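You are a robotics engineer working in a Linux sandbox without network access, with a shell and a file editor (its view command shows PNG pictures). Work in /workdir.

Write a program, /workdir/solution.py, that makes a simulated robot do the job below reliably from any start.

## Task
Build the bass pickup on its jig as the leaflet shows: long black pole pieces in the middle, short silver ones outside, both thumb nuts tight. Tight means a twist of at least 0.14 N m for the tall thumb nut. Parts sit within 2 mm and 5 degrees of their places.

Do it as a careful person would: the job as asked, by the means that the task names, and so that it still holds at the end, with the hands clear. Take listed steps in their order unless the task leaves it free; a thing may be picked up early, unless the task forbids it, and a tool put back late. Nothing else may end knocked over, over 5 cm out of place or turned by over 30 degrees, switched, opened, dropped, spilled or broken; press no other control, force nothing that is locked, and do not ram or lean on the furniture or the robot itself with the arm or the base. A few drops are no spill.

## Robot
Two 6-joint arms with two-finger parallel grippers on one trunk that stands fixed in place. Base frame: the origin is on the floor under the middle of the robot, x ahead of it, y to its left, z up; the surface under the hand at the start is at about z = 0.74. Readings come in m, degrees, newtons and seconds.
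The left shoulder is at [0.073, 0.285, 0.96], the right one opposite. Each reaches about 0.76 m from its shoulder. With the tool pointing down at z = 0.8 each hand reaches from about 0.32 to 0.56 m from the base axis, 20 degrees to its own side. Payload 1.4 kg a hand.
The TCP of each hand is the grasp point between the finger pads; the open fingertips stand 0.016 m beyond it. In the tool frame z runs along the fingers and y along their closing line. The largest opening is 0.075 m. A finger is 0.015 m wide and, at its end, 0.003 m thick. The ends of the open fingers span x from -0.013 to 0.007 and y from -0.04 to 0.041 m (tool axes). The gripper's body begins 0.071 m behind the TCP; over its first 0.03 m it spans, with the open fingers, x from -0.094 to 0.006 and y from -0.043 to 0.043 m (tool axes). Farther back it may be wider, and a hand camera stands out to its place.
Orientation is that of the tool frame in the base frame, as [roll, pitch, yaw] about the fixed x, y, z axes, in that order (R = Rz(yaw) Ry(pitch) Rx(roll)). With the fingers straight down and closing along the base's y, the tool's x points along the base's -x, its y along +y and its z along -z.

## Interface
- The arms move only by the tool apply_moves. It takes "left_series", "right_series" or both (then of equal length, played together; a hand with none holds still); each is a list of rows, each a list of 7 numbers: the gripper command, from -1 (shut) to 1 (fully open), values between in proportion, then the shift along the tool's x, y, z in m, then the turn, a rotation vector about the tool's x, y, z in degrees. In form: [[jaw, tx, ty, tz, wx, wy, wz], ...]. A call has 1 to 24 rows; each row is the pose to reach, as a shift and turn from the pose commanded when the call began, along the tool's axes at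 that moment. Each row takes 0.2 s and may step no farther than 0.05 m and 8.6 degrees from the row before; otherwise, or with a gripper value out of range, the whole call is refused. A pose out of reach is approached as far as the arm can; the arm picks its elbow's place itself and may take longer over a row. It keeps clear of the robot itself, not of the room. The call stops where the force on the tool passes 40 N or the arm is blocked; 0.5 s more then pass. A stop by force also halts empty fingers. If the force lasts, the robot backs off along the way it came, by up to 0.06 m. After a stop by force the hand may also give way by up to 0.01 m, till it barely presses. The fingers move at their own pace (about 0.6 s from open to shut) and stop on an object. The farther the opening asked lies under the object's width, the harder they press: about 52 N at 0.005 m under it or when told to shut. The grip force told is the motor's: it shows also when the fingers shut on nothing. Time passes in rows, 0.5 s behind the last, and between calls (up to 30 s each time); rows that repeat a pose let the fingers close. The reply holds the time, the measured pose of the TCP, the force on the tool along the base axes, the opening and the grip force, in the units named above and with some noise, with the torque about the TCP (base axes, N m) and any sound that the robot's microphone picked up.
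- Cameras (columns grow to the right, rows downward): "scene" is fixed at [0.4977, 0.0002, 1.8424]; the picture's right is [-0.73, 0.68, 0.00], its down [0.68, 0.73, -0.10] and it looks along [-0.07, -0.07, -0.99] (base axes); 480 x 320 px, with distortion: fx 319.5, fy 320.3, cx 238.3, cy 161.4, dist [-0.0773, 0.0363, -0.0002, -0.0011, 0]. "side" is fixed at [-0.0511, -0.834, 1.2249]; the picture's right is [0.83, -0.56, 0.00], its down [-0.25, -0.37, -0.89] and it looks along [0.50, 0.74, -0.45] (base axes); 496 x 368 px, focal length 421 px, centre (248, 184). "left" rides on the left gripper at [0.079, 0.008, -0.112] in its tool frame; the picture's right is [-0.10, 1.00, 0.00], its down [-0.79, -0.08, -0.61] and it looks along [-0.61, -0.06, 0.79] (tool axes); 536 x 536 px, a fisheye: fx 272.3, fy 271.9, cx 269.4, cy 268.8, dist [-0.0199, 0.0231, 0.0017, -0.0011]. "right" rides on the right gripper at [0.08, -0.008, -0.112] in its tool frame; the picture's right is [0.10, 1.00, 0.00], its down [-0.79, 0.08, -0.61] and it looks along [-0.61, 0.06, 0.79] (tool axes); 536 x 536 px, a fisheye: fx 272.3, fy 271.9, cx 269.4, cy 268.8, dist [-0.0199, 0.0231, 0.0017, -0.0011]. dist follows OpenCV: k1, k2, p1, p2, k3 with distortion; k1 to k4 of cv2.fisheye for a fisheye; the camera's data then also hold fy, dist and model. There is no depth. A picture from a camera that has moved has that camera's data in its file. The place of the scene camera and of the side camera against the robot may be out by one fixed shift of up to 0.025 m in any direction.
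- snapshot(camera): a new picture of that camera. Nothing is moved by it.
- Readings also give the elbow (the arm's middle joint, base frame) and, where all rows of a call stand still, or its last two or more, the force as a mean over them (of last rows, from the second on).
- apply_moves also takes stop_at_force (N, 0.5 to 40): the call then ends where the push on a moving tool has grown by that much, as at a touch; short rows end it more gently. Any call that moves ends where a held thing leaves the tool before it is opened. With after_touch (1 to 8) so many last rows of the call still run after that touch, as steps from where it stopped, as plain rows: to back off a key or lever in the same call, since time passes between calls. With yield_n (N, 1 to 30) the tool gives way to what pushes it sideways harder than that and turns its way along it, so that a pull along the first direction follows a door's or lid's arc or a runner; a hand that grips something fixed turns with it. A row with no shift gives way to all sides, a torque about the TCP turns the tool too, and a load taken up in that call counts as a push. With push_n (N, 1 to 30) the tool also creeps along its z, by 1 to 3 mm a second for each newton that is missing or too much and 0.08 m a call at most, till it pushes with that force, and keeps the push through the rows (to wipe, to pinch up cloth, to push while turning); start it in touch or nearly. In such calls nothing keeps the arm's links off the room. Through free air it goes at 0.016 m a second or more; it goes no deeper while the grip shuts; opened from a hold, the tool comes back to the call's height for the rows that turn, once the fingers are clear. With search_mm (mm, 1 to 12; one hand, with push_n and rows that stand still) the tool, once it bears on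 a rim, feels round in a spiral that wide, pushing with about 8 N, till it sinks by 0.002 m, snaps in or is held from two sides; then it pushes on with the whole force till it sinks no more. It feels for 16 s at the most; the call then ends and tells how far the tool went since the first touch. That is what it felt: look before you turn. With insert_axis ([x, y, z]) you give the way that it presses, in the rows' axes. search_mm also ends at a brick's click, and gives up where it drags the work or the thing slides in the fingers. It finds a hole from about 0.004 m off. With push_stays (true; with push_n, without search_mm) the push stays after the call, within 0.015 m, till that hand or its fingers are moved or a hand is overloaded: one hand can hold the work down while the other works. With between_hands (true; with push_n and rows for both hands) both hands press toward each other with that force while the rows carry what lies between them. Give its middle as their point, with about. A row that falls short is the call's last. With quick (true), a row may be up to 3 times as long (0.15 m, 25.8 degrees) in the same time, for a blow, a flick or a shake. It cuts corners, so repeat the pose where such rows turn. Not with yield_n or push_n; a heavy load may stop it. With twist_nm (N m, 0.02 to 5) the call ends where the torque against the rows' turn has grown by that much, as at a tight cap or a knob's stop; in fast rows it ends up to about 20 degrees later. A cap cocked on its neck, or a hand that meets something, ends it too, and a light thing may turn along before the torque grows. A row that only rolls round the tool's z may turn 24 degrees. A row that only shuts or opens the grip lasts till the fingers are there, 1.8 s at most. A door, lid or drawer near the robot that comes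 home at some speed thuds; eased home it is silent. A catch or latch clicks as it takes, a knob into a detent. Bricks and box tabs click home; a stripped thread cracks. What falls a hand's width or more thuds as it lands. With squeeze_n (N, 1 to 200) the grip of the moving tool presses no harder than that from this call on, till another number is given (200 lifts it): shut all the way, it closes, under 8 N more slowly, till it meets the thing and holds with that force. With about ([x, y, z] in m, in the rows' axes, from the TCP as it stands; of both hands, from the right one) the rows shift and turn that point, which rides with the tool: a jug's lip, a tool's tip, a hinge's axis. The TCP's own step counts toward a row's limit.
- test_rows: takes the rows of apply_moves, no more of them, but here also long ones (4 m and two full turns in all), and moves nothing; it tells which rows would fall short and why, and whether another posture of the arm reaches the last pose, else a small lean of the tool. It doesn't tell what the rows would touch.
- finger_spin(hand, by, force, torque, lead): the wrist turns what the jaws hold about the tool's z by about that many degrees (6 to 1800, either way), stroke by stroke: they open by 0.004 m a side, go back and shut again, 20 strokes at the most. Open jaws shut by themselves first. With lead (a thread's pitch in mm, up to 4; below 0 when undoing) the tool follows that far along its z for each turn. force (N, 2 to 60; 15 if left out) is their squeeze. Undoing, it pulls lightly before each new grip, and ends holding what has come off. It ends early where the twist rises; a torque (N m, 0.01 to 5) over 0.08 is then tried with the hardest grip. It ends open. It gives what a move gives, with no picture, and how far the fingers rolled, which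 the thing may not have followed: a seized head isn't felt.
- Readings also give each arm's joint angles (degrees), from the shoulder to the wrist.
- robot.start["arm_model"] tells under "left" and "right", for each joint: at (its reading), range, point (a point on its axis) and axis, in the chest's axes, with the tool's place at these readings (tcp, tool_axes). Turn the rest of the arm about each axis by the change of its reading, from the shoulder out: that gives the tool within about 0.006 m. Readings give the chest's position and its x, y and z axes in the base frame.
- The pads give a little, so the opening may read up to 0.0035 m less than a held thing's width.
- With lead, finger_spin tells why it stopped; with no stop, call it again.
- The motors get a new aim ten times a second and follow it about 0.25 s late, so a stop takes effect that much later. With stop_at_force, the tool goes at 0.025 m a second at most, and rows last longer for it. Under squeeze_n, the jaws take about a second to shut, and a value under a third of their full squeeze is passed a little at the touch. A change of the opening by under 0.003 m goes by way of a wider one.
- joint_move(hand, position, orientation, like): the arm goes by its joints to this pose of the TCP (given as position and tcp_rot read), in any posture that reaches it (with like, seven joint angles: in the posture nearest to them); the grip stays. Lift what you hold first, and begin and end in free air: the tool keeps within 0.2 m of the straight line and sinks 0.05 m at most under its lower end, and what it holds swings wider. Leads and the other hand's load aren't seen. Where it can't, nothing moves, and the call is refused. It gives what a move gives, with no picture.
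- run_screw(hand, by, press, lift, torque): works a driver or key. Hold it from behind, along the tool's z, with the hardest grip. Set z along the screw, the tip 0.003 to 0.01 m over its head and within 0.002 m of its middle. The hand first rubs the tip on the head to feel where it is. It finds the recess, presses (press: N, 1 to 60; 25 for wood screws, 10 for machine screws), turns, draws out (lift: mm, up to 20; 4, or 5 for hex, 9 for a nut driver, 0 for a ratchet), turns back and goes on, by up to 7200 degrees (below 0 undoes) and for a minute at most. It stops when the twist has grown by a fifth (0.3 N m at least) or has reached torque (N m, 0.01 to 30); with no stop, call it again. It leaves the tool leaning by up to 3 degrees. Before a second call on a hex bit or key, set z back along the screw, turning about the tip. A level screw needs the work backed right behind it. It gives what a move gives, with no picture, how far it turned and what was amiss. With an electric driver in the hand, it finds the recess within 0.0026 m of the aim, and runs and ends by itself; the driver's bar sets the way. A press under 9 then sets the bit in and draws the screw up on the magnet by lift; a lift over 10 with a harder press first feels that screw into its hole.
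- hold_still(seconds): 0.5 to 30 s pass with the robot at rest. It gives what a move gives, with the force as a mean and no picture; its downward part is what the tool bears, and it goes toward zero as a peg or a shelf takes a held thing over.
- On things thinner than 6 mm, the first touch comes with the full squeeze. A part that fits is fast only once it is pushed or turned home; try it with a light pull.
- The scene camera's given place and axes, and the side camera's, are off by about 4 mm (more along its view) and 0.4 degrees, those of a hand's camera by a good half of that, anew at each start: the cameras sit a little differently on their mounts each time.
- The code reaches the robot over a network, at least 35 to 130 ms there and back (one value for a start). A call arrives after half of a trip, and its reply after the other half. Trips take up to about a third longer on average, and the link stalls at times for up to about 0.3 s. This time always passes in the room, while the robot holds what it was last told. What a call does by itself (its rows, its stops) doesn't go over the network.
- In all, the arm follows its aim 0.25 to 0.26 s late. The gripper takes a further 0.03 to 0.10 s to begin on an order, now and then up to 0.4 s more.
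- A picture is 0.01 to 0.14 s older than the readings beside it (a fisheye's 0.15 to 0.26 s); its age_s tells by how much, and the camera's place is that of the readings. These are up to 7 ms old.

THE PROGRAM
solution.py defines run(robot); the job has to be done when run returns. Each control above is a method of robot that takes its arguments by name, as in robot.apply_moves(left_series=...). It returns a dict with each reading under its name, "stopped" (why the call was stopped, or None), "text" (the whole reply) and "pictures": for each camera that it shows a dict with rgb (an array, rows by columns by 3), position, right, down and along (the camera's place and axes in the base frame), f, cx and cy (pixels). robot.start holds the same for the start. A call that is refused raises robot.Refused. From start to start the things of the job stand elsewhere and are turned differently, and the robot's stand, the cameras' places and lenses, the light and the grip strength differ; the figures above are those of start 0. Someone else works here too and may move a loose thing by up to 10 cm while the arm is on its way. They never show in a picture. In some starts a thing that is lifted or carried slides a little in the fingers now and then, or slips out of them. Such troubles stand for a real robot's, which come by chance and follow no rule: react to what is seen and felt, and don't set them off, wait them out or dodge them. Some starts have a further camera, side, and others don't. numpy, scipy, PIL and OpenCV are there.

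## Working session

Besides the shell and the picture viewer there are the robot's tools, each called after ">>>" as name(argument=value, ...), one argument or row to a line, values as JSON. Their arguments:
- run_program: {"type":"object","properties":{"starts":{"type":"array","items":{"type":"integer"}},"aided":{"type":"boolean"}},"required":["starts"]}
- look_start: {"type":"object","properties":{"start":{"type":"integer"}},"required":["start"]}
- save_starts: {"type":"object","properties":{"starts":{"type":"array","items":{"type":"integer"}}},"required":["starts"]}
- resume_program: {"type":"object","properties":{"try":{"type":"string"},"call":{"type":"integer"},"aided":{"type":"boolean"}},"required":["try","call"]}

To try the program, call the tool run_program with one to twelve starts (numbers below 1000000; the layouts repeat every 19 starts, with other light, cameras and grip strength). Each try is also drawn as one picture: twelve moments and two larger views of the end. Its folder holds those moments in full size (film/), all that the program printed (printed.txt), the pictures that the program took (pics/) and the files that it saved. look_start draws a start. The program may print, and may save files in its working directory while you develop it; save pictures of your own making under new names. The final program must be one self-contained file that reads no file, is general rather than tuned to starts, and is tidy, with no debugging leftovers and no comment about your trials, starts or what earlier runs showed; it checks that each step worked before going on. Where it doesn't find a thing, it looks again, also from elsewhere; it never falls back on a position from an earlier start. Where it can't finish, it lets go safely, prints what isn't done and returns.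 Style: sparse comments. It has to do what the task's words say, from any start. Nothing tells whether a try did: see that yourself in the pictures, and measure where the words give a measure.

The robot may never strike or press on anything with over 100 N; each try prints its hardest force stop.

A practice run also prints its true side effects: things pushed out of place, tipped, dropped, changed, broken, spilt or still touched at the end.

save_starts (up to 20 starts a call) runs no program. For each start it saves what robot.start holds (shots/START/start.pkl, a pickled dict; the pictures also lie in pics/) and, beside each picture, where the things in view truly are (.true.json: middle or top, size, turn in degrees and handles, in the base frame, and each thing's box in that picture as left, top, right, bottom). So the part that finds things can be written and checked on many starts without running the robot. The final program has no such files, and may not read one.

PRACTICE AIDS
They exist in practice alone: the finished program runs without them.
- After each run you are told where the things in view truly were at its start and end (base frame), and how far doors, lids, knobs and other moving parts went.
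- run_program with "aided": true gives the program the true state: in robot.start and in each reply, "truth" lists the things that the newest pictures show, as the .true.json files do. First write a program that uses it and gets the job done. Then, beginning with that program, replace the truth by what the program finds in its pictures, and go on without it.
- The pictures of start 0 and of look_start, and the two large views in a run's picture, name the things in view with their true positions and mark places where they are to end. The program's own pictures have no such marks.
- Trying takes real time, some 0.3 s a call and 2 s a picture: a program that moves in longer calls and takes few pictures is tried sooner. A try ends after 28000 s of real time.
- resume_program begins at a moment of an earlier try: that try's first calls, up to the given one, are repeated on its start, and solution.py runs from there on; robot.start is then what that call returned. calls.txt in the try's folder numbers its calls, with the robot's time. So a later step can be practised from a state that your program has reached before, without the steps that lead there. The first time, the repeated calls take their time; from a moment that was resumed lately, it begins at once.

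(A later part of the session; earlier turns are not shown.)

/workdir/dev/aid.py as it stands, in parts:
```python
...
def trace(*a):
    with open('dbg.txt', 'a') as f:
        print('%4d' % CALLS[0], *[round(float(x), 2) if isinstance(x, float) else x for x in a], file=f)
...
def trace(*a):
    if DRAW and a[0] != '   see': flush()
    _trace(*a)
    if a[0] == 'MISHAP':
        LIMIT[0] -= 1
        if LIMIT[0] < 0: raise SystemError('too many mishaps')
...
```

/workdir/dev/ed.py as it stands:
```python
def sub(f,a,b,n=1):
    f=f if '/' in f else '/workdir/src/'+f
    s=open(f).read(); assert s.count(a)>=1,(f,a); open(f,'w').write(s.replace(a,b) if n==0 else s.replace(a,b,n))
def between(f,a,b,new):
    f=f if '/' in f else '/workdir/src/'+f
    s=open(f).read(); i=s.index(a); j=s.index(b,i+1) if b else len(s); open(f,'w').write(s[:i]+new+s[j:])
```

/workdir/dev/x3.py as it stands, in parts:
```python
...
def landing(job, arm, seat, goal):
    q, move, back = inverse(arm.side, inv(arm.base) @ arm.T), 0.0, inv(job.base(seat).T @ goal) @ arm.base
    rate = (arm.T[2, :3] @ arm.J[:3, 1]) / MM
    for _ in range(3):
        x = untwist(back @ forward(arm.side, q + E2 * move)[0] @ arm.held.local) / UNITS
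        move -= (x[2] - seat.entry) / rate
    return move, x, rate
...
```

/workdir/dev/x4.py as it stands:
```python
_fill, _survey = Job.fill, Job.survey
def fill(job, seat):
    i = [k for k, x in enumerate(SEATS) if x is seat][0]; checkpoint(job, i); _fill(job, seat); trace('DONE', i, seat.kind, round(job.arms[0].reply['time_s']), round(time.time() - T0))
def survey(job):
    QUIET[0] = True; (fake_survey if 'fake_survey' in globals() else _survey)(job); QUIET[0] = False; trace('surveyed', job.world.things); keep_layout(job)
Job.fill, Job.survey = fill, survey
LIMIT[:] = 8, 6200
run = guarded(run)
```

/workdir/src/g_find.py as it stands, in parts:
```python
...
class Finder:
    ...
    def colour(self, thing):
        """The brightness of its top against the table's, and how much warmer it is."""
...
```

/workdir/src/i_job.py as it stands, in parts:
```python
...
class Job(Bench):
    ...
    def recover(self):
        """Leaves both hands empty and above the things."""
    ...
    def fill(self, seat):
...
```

```bash
cd /workdir; cp -r src src_027; cat src/i_job.py
```

```text
# ---------------------------------------------------------------- the job

# Where a part sits on the plate (the plate and the nuts on the jig). Then, in mm: how high over that it first meets its
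# guides, how far it sinks to be on them, under which height it may be let go, and to which it is lowered. Then how well
# it is aimed, in mm and degrees.
Seat = collections.namedtuple("Seat", "kind T entry bite free low aim twist")
SEATS = ([Seat("plate", place(z=JIG_TOP), STUD_TOP - JIG_TOP, 1.8, 4, 0, 0.55, 0.3)]
         + [Seat("spacer", place(x, 0, PLATE_TOP, 90), PIN_TOP - PLATE_TOP, 1.8, 4, 0, 0.5, 1) for x in (39.5, -39.5)]
         + [Seat("bar", place(z=PLATE_TOP), 3.4, 1.6, 1.8, 0, 0.45, 0.6)]
         + [Seat("coil", place(0, y, 7.6), PIN_TOP - 7.6, 1.8, 3, 0, 0.55, 0.5) for y in (-16, 16)]
         + [Seat("long pole", place(*p, PLATE_TOP), 18.6, 1.8, 9, 4, 0.6, 9) for p in INNER]
         + [Seat("short pole", place(*p, PLATE_TOP), 18.6, 1.8, 10, 5.5, 0.6, 9) for p in OUTER]
         + [Seat("shell", place(z=PLATE_TOP), 17.5, 1.8, 3, 0, 0.6, 0.35)]
         + [Seat("nut", place(*p, JIG_TOP + 5.6), STUD_TOP - JIG_TOP - 5.6, 1.8, 7.8, 5.5, 0.6, 9) for p in STUDS])
ASIDE = [(0, 0)] * 3 + [(1.2, 0), (-1.2, 0), (0, 1.2), (0, -1.2), (0, 0),
                        (1.3, 1.3), (-1.3, -1.3), (1.3, -1.3), (-1.3, 1.3)]
MOUTH = np.array([(r * np.cos(a), r * np.sin(a), 18.6) for r in (1.5, 3) for a in np.arange(8) * np.pi / 4]) * MM
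COIL_TOPS = np.array(list(itertools.product((-19, 0, 19), (-22, -10, 10, 22), [20.2]))) * MM
SHOULDER_JOINT = np.eye(6)[1]
THREAD = 0.8
TIGHT = 0.22
NUT_OPENING = 0.036


class Fastener:
    """Screws the nut in the hand down its stud, stroke by stroke. The height is that over its seat, in mm."""

    def __init__(self, job, arm, nut, seat, yaw, height):
        self.job, self.arm, self.hold, self.nut, self.seat, self.height = job, arm, arm.hold, nut, seat, height
        self.low, self.high = self.stroke_range(yaw)
        trace("strokes", self.low, self.high)

    def tool(self, yaw, above=0.0):
        return self.job.jig.T @ self.seat.T @ place(z=self.height + above, yaw=yaw) @ self.hold.G

    def heading(self):
        middle = (self.low + self.high) / 2
        return middle + wrap(yaw_of(inv(self.job.jig.T @ self.seat.T) @ self.arm.T @ inv(self.hold.G)) - middle)

    def stroke_range(self, now):
        """The yaws about now between which the hand can turn the nut."""
        yaws = now + np.arange(-150, 151, 7.5)
        margin = self.arm.margin(np.array([[self.tool(yaw, up) for yaw in yaws] for up in (-self.height, 6)])).min(0)
        low = high = len(yaws) // 2
        while high - low < 18:
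            ahead, behind = margin[low - 1], margin[high + 1]
            if max(ahead, behind) < 3:
                break
            low, high = (low - 1, high) if ahead > behind else (low, high + 1)
        return yaws[low], yaws[high]

    def wind(self, start, end, **options):
        """Turns the held nut clockwise. Gives the reason if the robot stopped."""
        yaws = np.linspace(start, end, int((start - end) / 7.5) + 2)
        rows = self.arm.led([self.tool(yaw, -2) for yaw in yaws], 0.6)
        stopped = self.arm.send(rows, 0.0, **options)
        trace("wind", stopped and stopped[:60], "lag", rows[-1] - self.arm.q, self.torque(), self.arm.width * 1e3)
        return stopped

    def torque(self):
        """The twist that the held nut bears about its axis."""
        moment, force = (self.arm.reply[self.arm.name + key] for key in ("_moment", "_force"))
        return (moment - np.cross(self.arm.T[:3, :3] @ self.hold.pad, force))[2]

    def tighten(self, start):
        """Turns on in small steps while the twist rises. Tells whether the nut is tight."""
        felt = []
        for yaw in start - np.arange(0, 48, 3):
            if self.wind(yaw, yaw - 3):
                return False
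            felt.append(self.torque())
            if len(felt) > 2 and felt[-1] > TIGHT + 0.08 and felt[-2] > TIGHT:
                return True
            if len(felt) > 8 and max(felt[-3:]) < 0.14:
                return False
        return sorted(felt)[-4] > TIGHT

    def swing_back(self):
        """Lets go and turns back, high enough for the fingertips to pass over the shell."""
        arm, now = self.arm, self.heading()
        arm.held = None
        self.nut.put(self.job.jig.pose @ self.seat.T @ place(z=self.height), spread(0.3, 2, 0.7, 0.1), self.job.jig)
        arm.send([arm.angles(self.tool(now, 1))] * 4, NUT_OPENING)
        with contextlib.suppress(Mishap):
            arm.go(*[self.tool(yaw, 9) for yaw in np.linspace(now, self.high, 10)], self.tool(self.high, 1))

    def look(self):
        """Corrects the hand's place and the nut's height. Tells whether the nut is on its stud."""
        quality = self.job.world.observe(self.job.look_at_seat(self.arm, self.seat), self.nut)
        seen = (inv(self.seat.T) @ self.nut.local)[2, 3] / MM
        self.height = max(0.0, self.height + 0.6 * (seen - self.height))
        trace("nut", quality, seen)
        return quality > 0.25

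    def take_again(self):
        """Shuts the fingers on the nut if they get round it. Tells whether they hold it."""
        arm, tool = self.arm, self.tool(self.high, 0.3)
        with contextlib.suppress(Mishap):
            arm.settle(tool, (1.5, 1.5, 1.2, 3, 3, 9), 3)
            trace("round", arm.miss(tool)[0])
            if norm(arm.miss(tool)[0][:3]) < 4:
                arm.shut()
        return arm.fits(self.hold)

    def run(self):
        """Tells whether the nut got tight."""
        gripped, stiff, tight, unseen = True, False, 0, 0
        for stroke in range(70):
            start = self.heading()
            if gripped and stiff:
                stiff = self.tighten(start)
                tight += stiff
            elif gripped:
                stiff = bool(self.wind(start, min(self.low, start - 3), twist_nm=TIGHT))
            self.height = max(0.0, self.height - THREAD * (start - self.heading()) / 360)
            trace("turned", start - self.heading(), self.height, gripped, stiff, tight)
            self.swing_back()
            if stroke % 3 == 0 or stiff or unseen or not gripped:
                unseen = 0 if self.look() else unseen + 1
            if tight >= (1 if self.height < 2 else 2):
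                return True
            if unseen > 1 and not gripped:
                break
            gripped = self.take_again()
        return False


class Job(Bench):

    # ---- taking and laying down

    def look_at(self, arm, thing, tipped=False):
        """A picture of a loose part and of what stands near it. Gives how well the part was seen."""
        view = arm.view()
        for mark in self.world.all("jig", "tray", "rack"):
            if norm(mark.centre - thing.centre) < 0.14:
                quality = self.world.observe(view, mark, *[SLID] * (mark is not self.jig))
                if mark is thing.parent and quality < 0.25 and not thing.fresh:
                    self.lose(mark, mark.centre)
                    raise Mishap("the " + mark.kind + " is not where it was")
        slacks = [] if thing.parent and thing.kind in ROUND else [level_cov(thing.T, 4, 0.2, 0.2, 5)]
        if tipped and thing.kind in LEANING:
            slacks.append(TIPPED)
        return self.world.observe(view, thing, *slacks, least=0.22, gain=0.1)

    def approach(self, thing, grip):
        """Brings the open fingers round the part, watching it on the way down."""
        arm, style = grip.arm, grip.hold.style
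        planned, seen = thing.T, [0.0 if thing.fresh else 0.5]

        def tool(height):
            return raised(off_table(thing.T @ grip.hold.G)[0], height)

        def watch(first=False):
            seen.append(self.look_at(arm, thing, first or tilt_of(thing.T) > 3))
            if len(seen) > 3 and max(seen) < 0.22:
                self.refute(thing)
                raise Mishap("there is no " + thing.kind + " where one seemed to be")
            if seen[-1] < 0.4 * seen[-2] - 0.02:
                self.lose(thing, thing.centre)
                raise Mishap("the " + thing.kind + " is not where it was")
            if (np.abs(untwist(inv(planned) @ thing.T)) > 10 * UNITS).any():
                raise Mishap("the " + thing.kind + " has moved")

        thing.missed += 1
        self.arrive(arm, self.over(arm, tool(55), 0), opening=0.075)
        watch(True)
        arm.line(tool(max(12, thing.shape.high[2] / MM - style.tip + 9)), opening=min(grip.opening + 0.012, 0.075))
        watch()
        across = 1.3 if grip.opening - style.width * MM > 0.008 else 0.8
        arm.settle(tool((arm.T[2, 3] - tool(0)[2, 3]) / MM), (2 * across, 2 * across, 4, 2, 2, 2), 2)
        arm.line(tool(3), step=10, opening=grip.opening)
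        along = 1.0 if thing.kind in ROUND or thing.kind == "plate" else 2.0
        for attempt in range(4):
            watch()
            miss = np.abs(arm.miss(tool(0))[0])
            if attempt and (miss < np.array([along, across, 0.9, 1.2, 1.2, 1.3]) * (1 + 0.35 * attempt)).all():
                break
            arm.settle(tool(0), (along, across, 0.8, 1, 1, 1))
        thing.missed = 0
        trace("grasp", arm.miss(tool(0))[0])

    def grasp(self, thing, grip):
        arm, hold = grip.arm, grip.hold
        thing.put(thing.pose @ grip.like, 0.0, thing.parent)
        self.approach(thing, grip)
        self.emptied.append(thing.centre)
        thing.fresh = False
        arm.shut()
        trace("width", arm.width * 1e3)
        if not arm.fits(hold):
            arm.grip(grip.opening)
            arm.rise(35)
            self.refute(thing)
            raise Mishap("the fingers missed the " + thing.kind)
        self.attach(arm, thing, hold)

    def pick(self, thing, grip):
        arm, holder = grip.arm, thing.parent
        self.grasp(thing, grip)
        arm.rise()
        if holder:
            holder.loosen(spread(1.5, 0, 0, 1.5))
        self.check_held(arm, arm.view(), *self.slides(arm))

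    def attach(self, arm, thing, hold):
        """The closing fingers have drawn the part to their middle."""
        thing.put(thing.pose, 0.0, arm)
        arm.held, arm.hold = thing, hold
        pinch = hold.G @ frame(hold.pad)
        A = adjoint(pinch)
        thing.loosen(A @ sigmas(0.4, 2, 0.3, 2, 1, 0.1 if thing.kind in ROUND else 2) @ A.T)
        self.world.assume(arm.pose.inv() @ thing.pose @ pinch, frame(hold.pad), sigmas(99, 0.25, 99, 0.5, 99, 0.5))

    def check_held(self, arm, view, *slips):
        """Follows the part if it has slipped about the pads in one of these ways."""
        thing = arm.held
        if not arm.fits(arm.hold):
            raise Mishap("the " + thing.kind + " has left the fingers")
        A = adjoint(inv(thing.local) @ frame(arm.hold.pad))
        return self.world.observe(view, thing, *[A @ slip @ A.T for slip in slips], least=0.3, gain=0.13)

    @staticmethod
    def slides(arm):
        """A carried part may slide down between the pads and swing about them."""
        slip, down = sigmas(0.7, 0.1, 0.7, 0.3, 5, 0.3), arm.T[2, :3] * [1, 0, 1] * 2.5 * MM
        slip[:3, :3] += np.outer(down, down)
        return slip, slip * 6

    def release(self, arm, opening):
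        thing = arm.held
        arm.grip(opening)
        thing.put(thing.pose, spread(0.5, 0.5, 0.5, 0.5))
        arm.held = None

    def lay_down(self, arm, T, opening):
        thing = arm.held
        self.arrive(arm, raised(T, 30) @ inv(thing.local))
        self.check_held(arm, self.with_jig(arm.view()), *self.slides(arm))
        arm.line(raised(T, 5) @ inv(thing.local), step=12)
        arm.settle(raised(T, 3) @ inv(thing.local), (3, 3, 2, 1.2, 1.2, 4))
        arm.line(raised(T, -3) @ inv(thing.local), step=6)
        self.release(arm, opening)
        arm.rise()
        T = frame((*thing.T[:2, 3], T[2, 3]), T[:3, :3])
        thing.put(known(T if thing.kind in ROUND else resting(thing.shape, T)), level_cov(T, 2.5, 0.2, 0.2, 3))
        self.look_at(arm, thing)

    def rake(self, thing, grip, pull, T):
        arm = grip.arm
        self.approach(thing, grip)
        start = thing.T @ grip.hold.G
        thing.put(known(T), spread(9, 0.2, 0.2, 14))
        way = np.linspace(0, 1, int(norm(pull) / 0.003))
        arm.play(arm.led([shifted(start, pull * s - UP * 3 * MM * min(1, 4 * s)) for s in way], 0.85))
        trace("raked", arm.miss(shifted(start, pull))[0])
        arm.rise()
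        arm.rise(opening=0.075)
        if self.look_at(arm, thing) < 0.35:
            self.lose(thing, thing.centre)

    # ---- setting a part in its seat

    def base(self, seat):
        return self.jig if seat.kind in ("plate", "nut") else self.world.all("plate")[0]

    def look_at_seat(self, arm, seat, *slips):
        view = arm.view()
        self.world.observe(view, self.jig)
        kinds = {"bar": "spacer", "coil": "spacer", "nut": "shell"}.get(seat.kind, "coil")
        for thing in self.world.all(kinds, "plate" if seat.kind != "nut" else None):
            if thing.seat:
                self.world.observe(view, thing)
        if arm.held:
            self.check_held(arm, view, *slips)
        return view

    def offset(self, arm, seat, goal):
        """The held part's pose against its seat in the seat's axes, and how each joint changes that."""
        part = arm.held
        D = inv(self.base(seat).T @ goal) @ part.T
        return untwist(D) / UNITS, np.kron(np.eye(2), D[:3, :3]) @ adjoint(inv(part.local)) @ arm.J / UNITS[:, None]

    def guided(self, arm, seat, goal):
        """Whether the held part has gone onto its guides."""
        x = self.offset(arm, seat, goal)[0]
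        rise = abs(x[4]) * DEG * arm.held.shape.high[0] / MM / 2
        return x[2] + rise < seat.entry - seat.bite and norm(x[:2]) < 2.8

    @staticmethod
    def check_swing(arm):
        low, high = SEATING.get(arm.held.kind, (-90, 90))
        if not low - 8 < pitch_of(inv(arm.held.local)) < high + 10:
            raise Mishap("the " + arm.held.kind + " has swung in the fingers")

    def aim(self, arm, seat, goal, aside):
        """Nudges the part over its seat, to where lowering the shoulder alone will bring it onto its guides."""
        tolerance = np.array([seat.aim, seat.aim, 2.4, 1.2, 0.9, seat.twist])
        for attempt in range(10):
            self.look_at_seat(arm, seat, *self.slides(arm))
            self.check_swing(arm)
            x, J = self.offset(arm, seat, goal)
            x[2] -= seat.entry
            onto = np.eye(6) - np.outer(J[:, 1], np.eye(6)[2]) / J[2, 1]
            onto[2] = np.eye(6)[2]
            miss = (np.r_[aside, 4.5, 0, 0, 0] - onto @ x) / tolerance
            trace("aim", x, miss)
            allowed = 1 + np.array([1, 1, 2, 2, 2, 1]) * 0.12 * (attempt + 1)
            if self.guided(arm, seat, goal) or (np.abs(miss) < allowed).all():
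                break
            arm.nudge(arm.best_nudge(miss, onto @ J / tolerance[:, None]))

    def tap(self, arm, seat, goal):
        """Lowers the shoulder. Tells whether the part went onto its guides."""
        x, J = self.offset(arm, seat, goal)
        start = arm.q + SHOULDER_JOINT * arm.friction[0, 1]
        down = start + SHOULDER_JOINT * max(0, x[2] - seat.entry + 4) / -J[2, 1]
        arm.play([*np.linspace(start, down, 4)[1:], down, down])
        for more in (0.35, 0.7):
            if self.offset(arm, seat, goal)[0][2] > seat.entry - seat.bite - 0.8:
                arm.play([down + SHOULDER_JOINT * more] * 3)
        self.look_at_seat(arm, seat, sigmas(0.1, 0.1, 0.1, 0.1, 3, 0.1))
        trace("tap", self.offset(arm, seat, goal)[0] - np.eye(6)[2] * seat.entry, self.guided(arm, seat, goal))
        return self.guided(arm, seat, goal)

    def lower(self, arm, seat, goal):
        """Down the guides. Tells whether the part may be let go."""
        for deeper in (1.5, 4, 7):
            arm.line(self.tool_for(arm, seat, goal, seat.low - deeper), step=5)
            trace("lowered", self.offset(arm, seat, goal)[0])
            if self.offset(arm, seat, goal)[0][2] < seat.free:
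                break
        if "pole" not in seat.kind:
            return True
        self.look_at_seat(arm, seat, sigmas(0.2, 0.1, 0.2, 0.1, 12, 0.1))
        x = self.offset(arm, seat, goal)[0]
        trace("down", x)
        return x[2] < seat.entry - 5 and norm(x[:2]) < 3.5 and norm(x[3:5]) < 8

    def feel_depth(self, arm, seat, goal):
        """A round part that does not sink stands on the rim, and that tells how far it is from the camera."""
        part = arm.held
        if part.kind in ROUND and abs(self.offset(arm, seat, goal)[0][2] - seat.entry) < 8:
            part.loosen(along_sight(part, inv(arm.mount.T) @ part.T, 3))
            over_seat = (self.base(seat).pose @ goal).inv() @ part.pose
            self.world.assume(over_seat, place(z=seat.entry), sigmas(99, 99, 0.5, 99, 99, 99))

    def tool_for(self, arm, seat, goal, height):
        return raised(self.base(seat).T @ goal, height) @ inv(arm.held.local)

    def insert(self, arm, seat, goal):
        self.arrive(arm, self.tool_for(arm, seat, goal, seat.entry + 24))
        self.look_at_seat(arm, seat, *self.slides(arm))
        arm.line(self.tool_for(arm, seat, goal, seat.entry + 7), step=10)
        for aside in ASIDE:
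            self.aim(arm, seat, goal, aside)
            if self.tap(arm, seat, goal) and self.lower(arm, seat, goal):
                return
            self.feel_depth(arm, seat, goal)
            x, J = self.offset(arm, seat, goal)
            arm.nudge(SHOULDER_JOINT * max(5, seat.entry + 5 - x[2]) / J[2, 1])
        raise Mishap("the " + seat.kind + " does not go into its seat")

    def centre(self, arm, bar, seat, goal):
        """The bar has play between the spacers. The open fingers round it take it again to slide it to their middle."""
        plate, opening = self.base(seat), arm.opening
        for attempt in range(4):
            view = self.look_at_seat(arm, seat)
            bar.put(plate.pose @ goal, spread(1.2, 0.05, 0.05, 1), plate)
            quality = self.world.observe(view, bar)
            off = (inv(goal) @ bar.local)[0, 3]
            trace("centre", quality, off / MM)
            if quality < 0.4 or abs(off) < (0.6 + 0.15 * attempt) * MM:
                return
            arm.shut()
            arm.settle(shifted(arm.T, -0.8 * off * bar.T[:3, 0]), (0.4, 0.6, 0.8, 0.8, 0.8, 0.8), 3)
            arm.grip(opening)

    def sits(self, thing, seat, goal, views):
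        """Whether the pictures show the part in its seat rather than near it."""
        base, qualities = self.base(seat), []
        for cov in (spread(0.5, 0.3, 0.2, min(seat.twist, 0.8)), spread(2.5, 4, 4, 3)):
            with self.world.supposing():
                thing.put(base.pose @ goal, cov, base)
                qualities.append(np.mean([self.world.observe(view, thing, least=0.2) for view in views]))
                moved = (apply(inv(base.T @ goal) @ thing.T, thing.shape.rims[:, :3]) - thing.shape.rims[:, :3]) / MM
        astray = np.abs(moved).max() > 2.8 and moved[:, 2].min() > -1.5
        trace("sits", thing.kind, np.array(qualities), moved.min(0), moved.max(0))
        return qualities[0] > (max(0.25, qualities[1] - 0.12) if astray else 0.2)

    def plugged(self, view, pole, seat):
        """Whether the picture shows a pole in its hole; an empty hole shows the coil's copper."""
        camera, plate = inv(view.camera().T), self.base(seat).T
        others = [t for t in self.world.all("long pole", "short pole") if t.seat and t is not pole]
        screens = view.screens + [(t.shape, camera @ t.T) for t in others]
        colours = []
        for points in (apply(camera @ plate @ seat.T, MOUTH), apply(camera @ plate, COIL_TOPS)):
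            for shape, T in screens:
                points = points[~shape.blocks(apply(inv(T), points), inv(T)[:3, 3], 0.8 * MM)]
            if len(points) < 4:
                return True
            colours.append(np.log(np.median(view.sample(view.lens(points)[None])[0], 0).clip(0) + 5))
        trace("plugged", colours[0] - colours[1], (colours[0] - colours[1]) @ [1, 0, -1])
        return (colours[0] - colours[1]) @ [1, 0, -1] < 1.15

    def press_home(self, arm, pole, seat):
        """Presses on the pole's top with the shut fingertips. Gives how many mm higher than its seat they find it."""
        top, R = apply(self.base(seat).T @ seat.T, UP * pole.shape.high[2]), arm.T[:3, :3]
        tip = FINGERTIPS[0] - [1.5 * MM, 0, 0]
        for depth in (6, 14, 24):
            arm.line(raised(frame(top - R @ tip, R), -depth), step=7, opening=0.0)
            height = (apply(arm.T, FINGERTIPS)[:, 2].min() - top[2]) / MM
            trace("pressed", (apply(arm.T, tip) - top) / MM, height)
            if height < 1.8 or height > 10:
                break
        arm.rise(25)
        return height

    def confirm_pole(self, arm, pole, seat, goal):
        base = self.base(seat)
        pole.put(base.pose @ goal, spread(0.4, 0.2, 0.1, 1), base)
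        for attempt in range(2):
            if not self.plugged(self.look_at_seat(arm, seat), pole, seat):
                break
            height = self.press_home(arm, pole, seat)
            if abs(height) < 3:
                pole.seat = seat
                return
            if attempt and 3 < height < 10:
                pole.put(base.pose @ raised(goal, height), spread(0.4, 1, 1, 1))
                raise Mishap("the " + seat.kind + " sticks in its hole")
            arm.grip(0.03)
        self.lose(pole, pole.centre)
        raise Mishap("the " + seat.kind + " is not in its seat")

    def confirm(self, arm, thing, seat, goal):
        if "pole" in seat.kind:
            return self.confirm_pole(arm, thing, seat, goal)
        base = self.base(seat)
        views = [self.look_at_seat(arm, seat)]
        if not self.sits(thing, seat, goal, views):
            views = self.views_of(apply(base.T @ goal, thing.shape.middle), 0.17)
            if not self.sits(thing, seat, goal, views):
                thing.put(base.pose @ goal, spread(3, 5, 6, 4))
                quality = np.mean([self.world.observe(view, thing, spread(8, 8, 15, 15), least=0.3) for view in views])
                thing.fresh = True
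                if quality < 0.35:
                    self.lose(thing, thing.centre)
                raise Mishap("the " + seat.kind + " is not in its seat")
        thing.put(base.pose @ goal, spread(0.4, 0.2, 0.1, min(seat.twist, 0.8)), base)
        self.world.observe(views[-1], thing)
        thing.seat = seat

    # ---- the nuts

    def screw(self, arm, nut, seat, goal, height):
        fastener = Fastener(self, arm, nut, seat, yaw_of(inv(seat.T) @ goal), height)
        tight = fastener.run()
        arm.grip(NUT_OPENING)
        arm.rise(35)
        if not tight:
            self.lose(nut, nut.centre)
            raise Mishap("the nut does not go down its stud")
        nut.seat = seat

    def on_stud(self, nut, seat):
        T = inv(self.jig.T @ seat.T) @ nut.T
        return norm(T[:2, 3]) < 4 * MM and T[2, 3] < seat.entry * MM and tilt_of(T) < 8

    def screw_on(self, nut, seat):
        """Goes on with a nut that is on its stud already."""
        height = max(0.0, (inv(self.jig.T @ seat.T) @ nut.T)[2, 3] / MM)
        nut.put(self.jig.pose @ seat.T @ place(z=height), spread(0.3, 2, 0.7, 0.1))
        grips = Planner(self.world, self.arms, nut).grips(nut.T, True, 1)
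        if not grips:
            raise Failure("the nut on its stud is out of reach")
        grip = cheapest(grips)
        self.grasp(nut, grip)
        self.screw(grip.arm, nut, seat, seat.T @ grip.like, height)

    # ---- the whole

    def choose(self, seat, planners):
        """A part for the seat and a way for it, with the place where it is laid down if it needs a new grip."""
        goal, options = raised(self.base(seat).T @ seat.T, seat.low), []
        for thing, planner in planners:
            way = planner.direct(thing.T, goal)
            if way:
                options.append((way.cost, thing, way, None))
        for thing, planner in planners:
            staged = min([option[0] for option in options] + [9]) > 4.5 and planner.staged(thing.T, goal)
            if staged:
                options.append((staged[0] + 2.5, thing, *staged[1:]))
        for thing, planner in planners:
            relaid = not options and tilt_of(thing.T) > 45 and thing.kind in LYING and planner.relaid(thing.T, goal)
            if relaid:
                options.append((relaid[0] + 5, thing, *relaid[1:]))
        return cheapest(options, (np.inf, None, None, None))

    def advance(self, seat):
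        """Brings a part into the seat, or to a better place for that."""
        things = self.find(seat.kind)
        for thing in things:
            if seat.kind == "nut" and self.on_stud(thing, seat):
                return self.screw_on(thing, seat)
        planners = [(thing, Planner(self.world, self.arms, thing)) for thing in things]
        cost, thing, way, via = self.choose(seat, planners)
        for far, planner in planners if cost > 11 and seat.kind in RAKED else ():
            raked = planner.raked(far.T)
            if raked and (not way or raked[0].cost < way.take.cost - 1):
                trace("rake", far, raked[0].arm, raked[0].cost, raked[1] * 1e3, raked[2][:2, 3] * 1e3, yaw_of(raked[2]))
                return self.rake(far, *raked)
        if not way:
            return self.make_room(planners[0][0])
        trace("way", thing, way.take, way.put, via is not None and (via[:2, 3], yaw_of(via)))
        if via is not None:
            return self.move(thing, way, via)
        self.pick(thing, way.take)
        arm, goal = way.put.arm, seat.T @ way.put.like
        self.insert(arm, seat, goal)
        if seat.kind == "nut":
            return self.screw(arm, thing, seat, goal, seat.entry - 3)
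        self.release(arm, way.put.opening)
        if seat.kind == "bar":
            self.centre(arm, thing, seat, goal)
        arm.rise()
        self.confirm(arm, thing, seat, goal)

    def make_room(self, thing):
        """Sets a pole aside that stands in the way of the fingers."""
        for pole in sorted(self.loose("short pole"), key=lambda pole: norm(pole.centre - thing.centre)):
            if pole is not thing and "pole" in thing.kind and norm(pole.centre - thing.centre) < 0.04:
                seat = next(seat for seat in SEATS if seat.kind == pole.kind and not self.filled(seat))
                goal = raised(self.base(seat).T @ seat.T, seat.low)
                staged = Planner(self.world, self.arms, pole).staged(pole.T, goal)
                if staged:
                    return self.move(pole, *staged[1:])
        self.refute(thing)
        raise Mishap("no " + thing.kind + " can be taken")

    def move(self, thing, way, T):
        self.pick(thing, way.take)
        self.lay_down(way.put.arm, T @ way.put.like, way.put.opening)

    def recover(self):
        """Leaves both hands empty and above the things."""
        for arm in self.arms:
            if arm.held and not arm.fits(arm.hold):
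                self.lose(arm.held, arm.T[:3, 3])
                arm.held = None
            if arm.T[2, 3] < TRAVEL - 0.02:
                arm.rise()
            if arm.held:
                self.lay_aside(arm)

    def lay_aside(self, arm):
        """Lays the held part on the table nearby: upright if the grip allows it, else on its side, else as it hangs."""
        part, opening = arm.held, min(arm.width + 0.012, 0.075)
        planner = Planner(self.world, [arm], part)
        for rest in (np.eye(4), LYING.get(part.kind, np.eye(4)), resting(part.shape, frame(R=part.T[:3, :3]), 0)):
            places, cost = planner.free_places(rest, 0.035)
            places = (places[:, None] @ planner.likes).reshape(-1, 4, 4)
            tools = places @ inv(part.local)
            distance = np.linalg.norm((tools - arm.T)[:, :3, 3], axis=1)
            cost = np.repeat(cost, len(planner.likes)) + effort(arm, tools) + 3 * distance
            for v in np.argsort(cost)[:200]:
                if cost[v] < np.inf and planner.room(off_table(tools[v])[0], opening / MM, raised(places[v], -99)) > 0:
                    return self.lay_down(arm, places[v], opening)
        raise Mishap("there is no place for the " + part.kind)

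    def filled(self, seat):
        return any(thing.seat is seat for thing in self.world.things)

    def fill(self, seat):
        for attempt in range(15):
            try:
                self.recover()
                self.advance(seat)
            except Mishap as mishap:
                print("trying again:", mishap)
                trace("MISHAP", mishap)
                for arm in self.arms:
                    arm.troubles.append((arm.ideal(arm.T), 1))
            if self.filled(seat):
                return
        raise Failure("the " + seat.kind + " could not be put in")

    def leave(self):
        """Puts down what the hands hold and takes them out of the way."""
        for attempt in range(3):
            with contextlib.suppress(Mishap):
                self.recover()
        for arm in self.arms:
            with contextlib.suppress(Mishap):
                arm.grip(0.075 if arm.held else arm.opening)
                self.park(arm)


def run(robot):
    job = Job(robot)
    try:
        job.survey()
        for seat in SEATS:
            job.fill(seat)
    except (Failure, Mishap) as failure:
        print("giving up:", failure)
    job.leave()
    left = [seat.kind for seat in SEATS if not job.filled(seat)]
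    print("not done: " + ", ".join(left) if left else "the pickup is built and both nuts are tight")
```

```bash
cd /workdir; cat src/h_job.py; cat dev/aid.py; cat dev/mk.sh dev/mk_final.sh dev/brief.sh
```

```text
# ---------------------------------------------------------------- getting about and looking

# Where the left hand's camera looks at first: the spot (None for the jig), yaw, pitch and distance.
TOUR = [(None, -85, 0, 0.24), (None, 25, 0, 0.25), ((0.64, 0.22), 0, 15, 0.30), ((0.55, 0.5), 30, 0, 0.31),
        ((0.30, 0.36), 20, -20, 0.32), ((0.29, 0.1), -50, -20, 0.31)]
JIG_AREA = (0.33, 0.67, -0.22, 0.27)
SWEEP = [np.array([x, y * sign, TABLE]) for x, sign in ((0.29, 1), (0.47, -1), (0.65, 1))
         for y in np.arange(-0.51, 0.52, 0.17)]


class Failure(Exception):
    """The job can't be finished."""


class Bench:
    def __init__(self, robot):
        self.robot, self.world = robot, World()
        self.arms = [Arm(robot, self.world, name) for name in SIDE]
        self.jig, self.doubts, self.emptied = None, [], []

    def over(self, arm, T, height=TRAVEL):
        """A frame above T that the arm reaches, clear of the leaflet."""
        T = shifted(T, UP * max(0, height - T[2, 3]))
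        inward = unit((shoulder(arm.side) - T[:3, 3]) * [1, 1, 0])
        nearer = (shifted(T, inward * step) for step in np.arange(0, 0.12, 0.005))
        return next((U for U in nearer if arm.margin(U) > 1 and self.before_leaflet(U)), T)

    def before_leaflet(self, T):
        return all(leaflet.shape.clearance(apply(inv(leaflet.T) @ T, OPEN_HAND)).min() > 0.025
                   for leaflet in self.world.all("leaflet"))

    def travel(self, arm, T, opening=None):
        """Up, across and down to T, once the other hand is out of the way."""
        for other in self.arms:
            if other is not arm and norm(other.T[:3, 3] - self.rest(other)[:3, 3]) > 0.05:
                self.park(other)
        self.cross(arm, T, opening)

    def arrive(self, arm, T, opening=None):
        """Travels to T for fine work. Near the edge of its reach the arm's commanded pose drifts, so it is set anew."""
        self.travel(arm, T, opening)
        arm.command(arm.sent)

    def cross(self, arm, T, opening=None):
        def high(U):
            hanging = apply(U @ arm.held.local, arm.held.shape.rims[::20, :3]) if arm.held else np.zeros((0, 3))
            lowest = np.vstack([apply(U, OPEN_HAND), hanging])[:, 2].min()
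            return self.over(arm, U, max(TRAVEL, U[2, 3] + TABLE + 0.08 - lowest))

        start, end = high(arm.T), high(T)
        between = [arm.base @ forward(arm.side, q)[0] for q in np.linspace(arm.ideal(start), arm.ideal(end), 8)[1:-1]]
        arm.go(start, *map(high, between), end, T, opening=opening, free=True)

    def rest(self, arm):
        return frame((0.2, -0.5 * arm.side, 0.95), downward(-50 * arm.side))

    def park(self, arm):
        self.cross(arm, self.rest(arm))

    def aimed(self, arm, point, yaw, pitch, distance, off=0.4):
        """The tool's frame that has the point in the free part of its camera's picture."""
        R = downward(yaw, pitch)
        return frame(point - R @ (arm.mount.local[:3, 3] + distance * np.array([-np.sin(off), 0, np.cos(off)])), R)

    def view_from(self, arm, spot, yaw, pitch, distance):
        for lean in range(pitch, 60, 3):
            T = self.aimed(arm, np.array([*spot[:2], TABLE]), yaw, lean, distance)
            if arm.margin(T) > 6:
                break
        return self.visit(arm, T)

    def visit(self, arm, T):
        """A picture from T, or from as near to it as the hand gets."""
        with contextlib.suppress(Mishap):
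            self.travel(arm, T, opening=0.075)
        return arm.view()

    def views_of(self, point, distance, count=2):
        """The steepest pictures of the point that the hands can take, each from another side."""
        options, views, rays = [], [], []
        for arm, swing, pitch, off, more in itertools.product(
                self.arms, range(-100, 101, 25), range(-20, 61, 10), (0.1, 0.35), (0, 0.04, 0.1)):
            T = self.aimed(arm, point, bearing(arm, point) + swing, pitch, distance + more, off)
            if T[2, 3] > TRAVEL - 0.02 and arm.margin(T) > 6:
                ray = unit(apply(T, arm.mount.local[:3, 3]) - point)
                options.append((2 * (1 - ray[2]) + 5 * more + 0.1 * arm.shunned(T), ray, arm, T))
        for _ in range(count):
            options.sort(key=lambda o: o[0] + sum(2 * max(0, 0.45 - norm(o[1] - ray)) for ray in rays)
                         + np.abs(o[2].ideal(o[3]) - o[2].q).max() / 600)
            for _, ray, arm, T in itertools.islice((o for o in options if self.before_leaflet(o[3])), 1):
                views.append(self.world.keep(self.with_jig(self.visit(arm, T))))
                rays.append(ray)
        return views

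    def with_jig(self, view):
        if clearness(view, self.jig.shape, self.jig.T) > 0.12:
            self.world.observe(view, self.jig, least=0.45)
        return view

    def find_jig(self, arm):
        for yaw, distance in ((25, 0.36), (60, 0.33), (0, 0.33)):
            view = self.view_from(arm, (0.47, -0.05 * arm.side), yaw * arm.side, 0, distance)
            for _, T in TEMPLATES["jig"][0].spots([view], [clear_part(view)], JIG_AREA, 2, 1.5):
                jig = self.jig or self.world.add("jig", known(T), spread(40, 0.3, 0.05, 8))
                if self.world.observe(view, jig, least=0.45, guess=inv(view.camera().T) @ T) > 0.45:
                    self.jig = jig
                    return view
                if not self.jig:
                    self.world.forget(jig)
        raise Failure("the jig is not to be seen")

    def survey(self):
        for arm in self.arms:
            arm.find_mount(arm.view(self.robot.start["pictures"][arm.name]))
        for arm in self.arms[::-1]:
            self.park(arm)
            if not arm.mounted:
                arm.find_mount(arm.view())
        views = []
        for arm in self.arms:
            views.append(self.world.keep(self.find_jig(arm)))
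            for spot, yaw, pitch, distance in TOUR:
                spot = np.array(spot) * [1, -arm.side] if spot else self.jig.centre
                view = self.view_from(arm, spot, -yaw * arm.side, pitch, distance)
                views.append(self.world.keep(self.with_jig(view)))
        finder = Finder(self.world, views)
        finder.search_leaflet()
        finder.search()
        self.doubts = sorted(finder.doubts, key=lambda doubt: -doubt[0])
        for kind in LOOKS:
            for point in self.likely(kind)[:2]:
                if finder.missing(kind):
                    self.search_at(point, kind)

    def likely(self, kind):
        """Places where a part that is missing may be."""
        holders = [holder.centre for holder in self.world.all(HOLDERS.get(kind))]
        return holders + [point for _, doubted, point in self.doubts if doubted == kind]

    def search_at(self, point, kind):
        self.doubts = [doubt for doubt in self.doubts if doubt[1] != kind or norm(doubt[2] - point) > 0.05]
        before = list(self.world.things)
        finder = Finder(self.world, self.views_of(np.array([*point[:2], TABLE + 0.01]), 0.22))
        finder.search(around(point, 0.135), closely=True)
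        for thing in self.world.things:
            thing.fresh = thing.fresh or thing not in before

    def loose(self, kind):
        return [thing for thing in self.world.all(kind) if not thing.seat]

    def search_until_found(self, points, kind):
        for point in points:
            if not self.loose(kind):
                self.search_at(point, kind)

    def find(self, kind):
        """The loose parts of a kind. Looks for one that was just lost, and goes on looking until there is one."""
        for thing in self.loose(kind):
            if thing.missed > 2:
                self.refute(thing)
        lost = [point for quality, doubted, point in self.doubts if doubted == kind and quality >= 1]
        for point in lost[:1]:
            self.search_at(point, kind)
            self.doubts.insert(0, (0.9, kind, point))
        places = lost[1:] + self.emptied[:1] * (not lost and kind not in ROUND) + self.likely(kind)[:5]
        start = (lost + places + [self.jig.centre])[0]
        self.search_until_found(places + sorted(SWEEP, key=lambda p: norm(p - start)), kind)
        if not self.loose(kind):
            refuted, self.world.refuted = self.world.refuted, []
            self.search_until_found([point for doubted, point, _ in refuted if doubted == kind] + places, kind)
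        if not self.loose(kind):
            raise Failure("no " + kind + " is to be found")
        return self.loose(kind)

    def refute(self, thing):
        self.world.refuted.append((thing.kind, thing.centre, thing.T[:3, 2]))
        self.lose(thing, thing.centre)

    def lose(self, thing, point):
        """The thing is not where it was thought to be, but may be near the point."""
        self.doubts = [(1.0, t.kind, point) for t in self.world.things if thing in (t, t.parent)] + self.doubts
        self.world.forget(thing)


# ================================================================ development harness
import os, pickle, time, io, traceback
np.set_printoptions(precision=2, suppress=True, linewidth=170)
CALLS = [0]; T0 = time.time(); LAST = {}; NPIC = [0]; RECORD = [False]; QUIET = [False]; LIMIT = [6, 4200]
def trace(*a):
    with open('dbg.txt', 'a') as f:
        print('%4d' % CALLS[0], *[round(float(x), 2) if isinstance(x, float) else x for x in a], file=f)
Arm.__repr__ = lambda s: s.name
Grip.__repr__ = lambda g: '<%s w%.0f@%d p%.0f y%.0f o%.0f c%.1f>' % (g.arm.name, g.hold.style.width, g.hold.style.at[0], np.arcsin(-g.hold.G[2, 0]) / DEG, yaw_of(g.like), g.opening * 1e3, g.cost)
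Thing.__repr__ = lambda t: '%s(%.0f,%.0f,%.1f,%.0f,%.1f)' % (t.kind, *(t.T[:2, 3] * 1e3), (t.T[2, 3] - TABLE) * 1e3, yaw_of(t.T), tilt_of(t.T))
class Spy:
    def __init__(s, robot): s.r = robot; s.start = robot.start; s.Refused = robot.Refused
    def __getattr__(s, name):
        if name.startswith('__'): raise AttributeError(name)
        f = getattr(s.r, name)
        def call(**k):
            if time.time() - T0 > LIMIT[1]: raise SystemError('too long')
            r = f(**k); CALLS[0] += 1
            if RECORD[0]: os.makedirs('rec', exist_ok=True); pickle.dump((name, r), open('rec/%04d.pkl' % CALLS[0], 'wb'))
            if name == 'snapshot':
                flush(); LAST['truth'] = r.get('truth'); LAST['cam'] = k['camera']; LAST['call'] = CALLS[0]
            else:
                LAST['reply'] = r
                ex = [l for l in r['text'].split('\n') if not l.startswith(('left_', 'right_', 'chest', 'time_s', 'left joints', 'right joints'))]
                if ex or r['stopped']: trace('  !', name, r['stopped'], ex)
            return r
        return call
DRAW = []
def flush():
    if not DRAW: return
    os.makedirs('ov', exist_ok=True)
    view = DRAW[0][0]
    pickle.dump(([(kind, view.lens(apply(m.pose, m.outline.p)).astype(np.float32), getattr(m.outline, 'weight', np.zeros(len(m.outline.p))).astype(np.float16), m.quality) for _, kind, m in DRAW],
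                 cv2.imencode('.jpg', view.rgb.astype(np.uint8), [1, 95])[1]), open('ov/%04d.pkl' % LAST.get('call', 0), 'wb'))
    trace('   see', LAST.get('call'), LAST.get('cam')[0], ' '.join(LAST.pop('notes', [])))
    DRAW.clear()
_refine = Outline.refine
def refine(s, *a):
    r = _refine(s, *a); s.weight = r[2]; return r
Outline.refine = refine
_match, _observe = World.match, World.observe
def match(s, view, thing, *a, **k):
    r = _match(s, view, thing, *a, **k); LAST.setdefault('m', []).append(r); return r
def observe(s, view, thing, *a, **k):
    LAST['m'] = []; q = _observe(s, view, thing, *a, **k)
    if LAST['m'] and not QUIET[0]:
        i = int(np.argmin([abs(m[2].quality - q) for m in LAST['m']])); seen, _, m = LAST['m'][i]
        d = untwist(inv(seen.T) @ m.pose) / UNITS
        DRAW.append((view, thing.kind, m)); LAST.setdefault('notes', []).append('%s%s:%.2f(%.1f,%.1f)' % (thing.kind.replace(' ', ''), '*' * i, q, norm(d[:3]), norm(d[3:])))
    return q
World.match, World.observe = match, observe
_trace = trace
def trace(*a):
    if DRAW and a[0] != '   see': flush()
    _trace(*a)
    if a[0] == 'MISHAP':
        LIMIT[0] -= 1
        if LIMIT[0] < 0: raise SystemError('too many mishaps')
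class Pick(pickle.Pickler):
    def persistent_id(s, o):
        if isinstance(o, Spy): return ('robot',)
        if isinstance(o, type) and globals().get(o.__name__) is o: return ('g', o.__name__)
        if isinstance(o, Shape): return ('shape', [k for k, v in SHAPES.items() if v is o][0])
        if isinstance(o, Seat): return ('seat', [i for i, x in enumerate(SEATS) if x is o][0])
        if isinstance(o, View): return ('none',)
def checkpoint(*state):
    os.makedirs('ck', exist_ok=True)
    for a in state[0].arms: a.reply = {k: v for k, v in a.reply.items() if k not in ('pictures', 'truth', 'arm_model')}
    with open('ck/%04d.pkl' % CALLS[0], 'wb') as f: Pick(f).dump(state)
    trace('checkpoint')
def restore(robot, run, call):
    class U(pickle.Unpickler):
        def persistent_load(s, p): return {'robot': lambda: robot, 'g': lambda: globals()[p[1]], 'shape': lambda: SHAPES[p[1]], 'seat': lambda: SEATS[p[1]], 'none': lambda: None}[p[0]]()
    CALLS[0] = call
    return U(open('/workdir/runs/%s/ck/%04d.pkl' % (run, call), 'rb')).load()
KINDS = {'pickup base plate': 'plate', 'ferrite bar': 'bar', 'maple spacer': 'spacer', 'pickup coil': 'coil', 'short pole piece': 'short pole', 'long pole piece': 'long pole',
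         'pickup shell': 'shell', 'tall thumb nut': 'nut', 'pickup parts board': 'tray', 'pole piece rack': 'rack'}
_search_at = Bench.search_at
def search_at(s, point, kind):
    q = QUIET[0]; trace('search_at', point, kind); QUIET[0] = True; _search_at(s, point, kind); QUIET[0] = q
Bench.search_at = search_at
def logline(*v):
    with open('moves.txt', 'a') as f: print(*['%.3f' % x if not isinstance(x, str) else x for x in np.hstack(v[1:]).tolist()], v[0], file=f)
_nudge, _go = Arm.nudge, Arm.go
def nudge(s, change):
    q, d, b = s.q.copy(), s.drag(np.sign(change), s.extra), s.error[12:18].copy(); _nudge(s, change)
    logline('nudge', CALLS[0], s.side, bool(s.held), q, s.sent - q, d, s.q - q, change)
def go(s, *frames, **k):
    q = s.q.copy(); goals = [s.angles(T) for T in frames]; last = goals[-1] - (goals[-2] if len(goals) > 1 else q); d = s.drag(np.sign(last) * (np.abs(last) > .3))
    _go(s, *frames, **k); logline('go', CALLS[0], s.side, k.get('speed', 1), q, s.sent - q, d, s.q - q, last)
_line = Arm.line
def line(s, T, *a, **k):
    q = s.q.copy(); last = s.angles(T) - q; d = s.drag(np.sign(last) * (np.abs(last) > .3))
    _line(s, T, *a, **k); logline('go', CALLS[0], s.side, 0.5, q, s.sent - q, d, s.q - q, last)
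Arm.nudge, Arm.go, Arm.line = nudge, go, line
def start_number(): return int(os.getcwd().split('start')[-1].split('_')[0])
def keep_layout(job):
    if 'fake' not in os.getcwd(): pickle.dump([(t.kind, t.T) for t in job.world.things], open('layout.pkl', 'wb'))
def guarded(f):
    def run(robot):
        try: f(Spy(robot))
        except Exception: trace(traceback.format_exc()); print(traceback.format_exc()[-600:])
        flush(); trace('cpu', time.process_time(), 'real', time.time() - T0)
    return run
Hold.__new__.__defaults__ = (0,)
#!/bin/bash
cd /workdir; cat src/*.py dev/aid.py dev/$1 > solution.py; python3 -m py_compile solution.py
#!/bin/bash
cd /workdir; cat src/*.py | grep -vE '^ *trace\(' > solution.py; python3 -m py_compile solution.py; grep -n "trace" solution.py; python3 -m pyflakes solution.py 2>/dev/null; wc solution.py
#!/bin/bash
awk '/ aim /{n++;last=$0;next} / see |checkpoint/{next} {if(n){print substr(last,1,110) "  n=" n;n=0}; print substr($0,1,170)}' /workdir/runs/$1*/dbg.txt
```

```bash
cd /workdir/dev; python3 - <<'E'
from ed import *
sub('i_job.py','''    def fill(self, seat):
        for attempt in range(15):''','''    def fill(self, seat):
        for _ in range(15):''')
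sub('i_job.py','''        for attempt in range(3):
            with contextlib.suppress(Mishap):
                self.recover()''','''        for _ in range(3):
            with contextlib.suppress(Mishap):
                self.recover()''')
E
grep -n "def accept" -A14 ../src/g_find.py; grep -n "accept(" ../src/*.py; sed -i 's/LIMIT\[:\] = 8, 6200/LIMIT[:] = 12, 9000/' x4.py; ./mk.sh x4.py; timeout 500 python3 fake.py 3 | tail -3
```

```text
151:    def accept(self, options, margin=0.0):
152-        """Takes the best option, if it is good enough. One in a holder may owe edges to that, and so counts less."""
153-        options = [option for option in options if option[0] > LOOKS[option[1]].least + margin]
154-        if options:
155-            quality, kind, *best = max(options, key=lambda option: option[0] * (0.85 if option[2].H.any() else 1))
156-            thing, _ = self.settle(kind, *best)
157-            self.explain(thing)
158-            for holder in self.world.all(HOLDERS.get(kind)):
159-                if holder.shape.slabs[0].distance(apply(inv(holder.T), thing.centre)[:2], holes=False) < 0:
160-                    thing.put(thing.pose, 0.0, holder)
161-            trace("  found", thing, quality, *self.colour(thing))
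162-            return thing
163-
164:    def accept_best(self, kind, options):
165-        least = LOOKS[kind].least
166-        while self.missing(kind) and self.accept(options):
167-            options = [self.rate(*option[1:]) if option[0] > least else option
168-                       for option in options if self.missing(kind)]
169-        self.doubts += [(quality, kind, pose.T[:3, 3]) for quality, _, pose, _ in options if quality > 0.2]
170-
171-    def missing(self, kind):
172-        return LOOKS[kind].count - len(self.world.all(kind))
173-
174-    def options(self, kind, box, lift=0):
175-        """Rated places in the box for things that rest on the table, or about so many mm over it."""
176-        box, options = common(box, BENCH), []
177-        for template in TEMPLATES[kind] if box else ():
178-            for _, T in template.spots(self.views, self.masks, box, self.missing(kind) + (2 if lift else 3), lift=lift):
../src/g_find.py:151:    def accept(self, options, margin=0.0):
../src/g_find.py:166:        while self.missing(kind) and self.accept(options):
../src/g_find.py:228:                if options and not self.accept(options, margin):
the pickup is built and both nuts are tight
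3 time 1437 calls 763 pics 284
```

```bash
cd /workdir/dev; python3 - <<'E'
from ed import *
sub('g_find.py','''            quality, kind, *best = max(options''','''            _, kind, *best = max(options''')
sub('g_find.py','''trace("  found", thing, quality, *self.colour(thing))''','''trace("  found", thing, max(o[0] for o in options), *self.colour(thing))''')
E
./mk.sh x4.py; cd ..; rm -r src_027; cp -r src src_027
```

```text
(no output)
```

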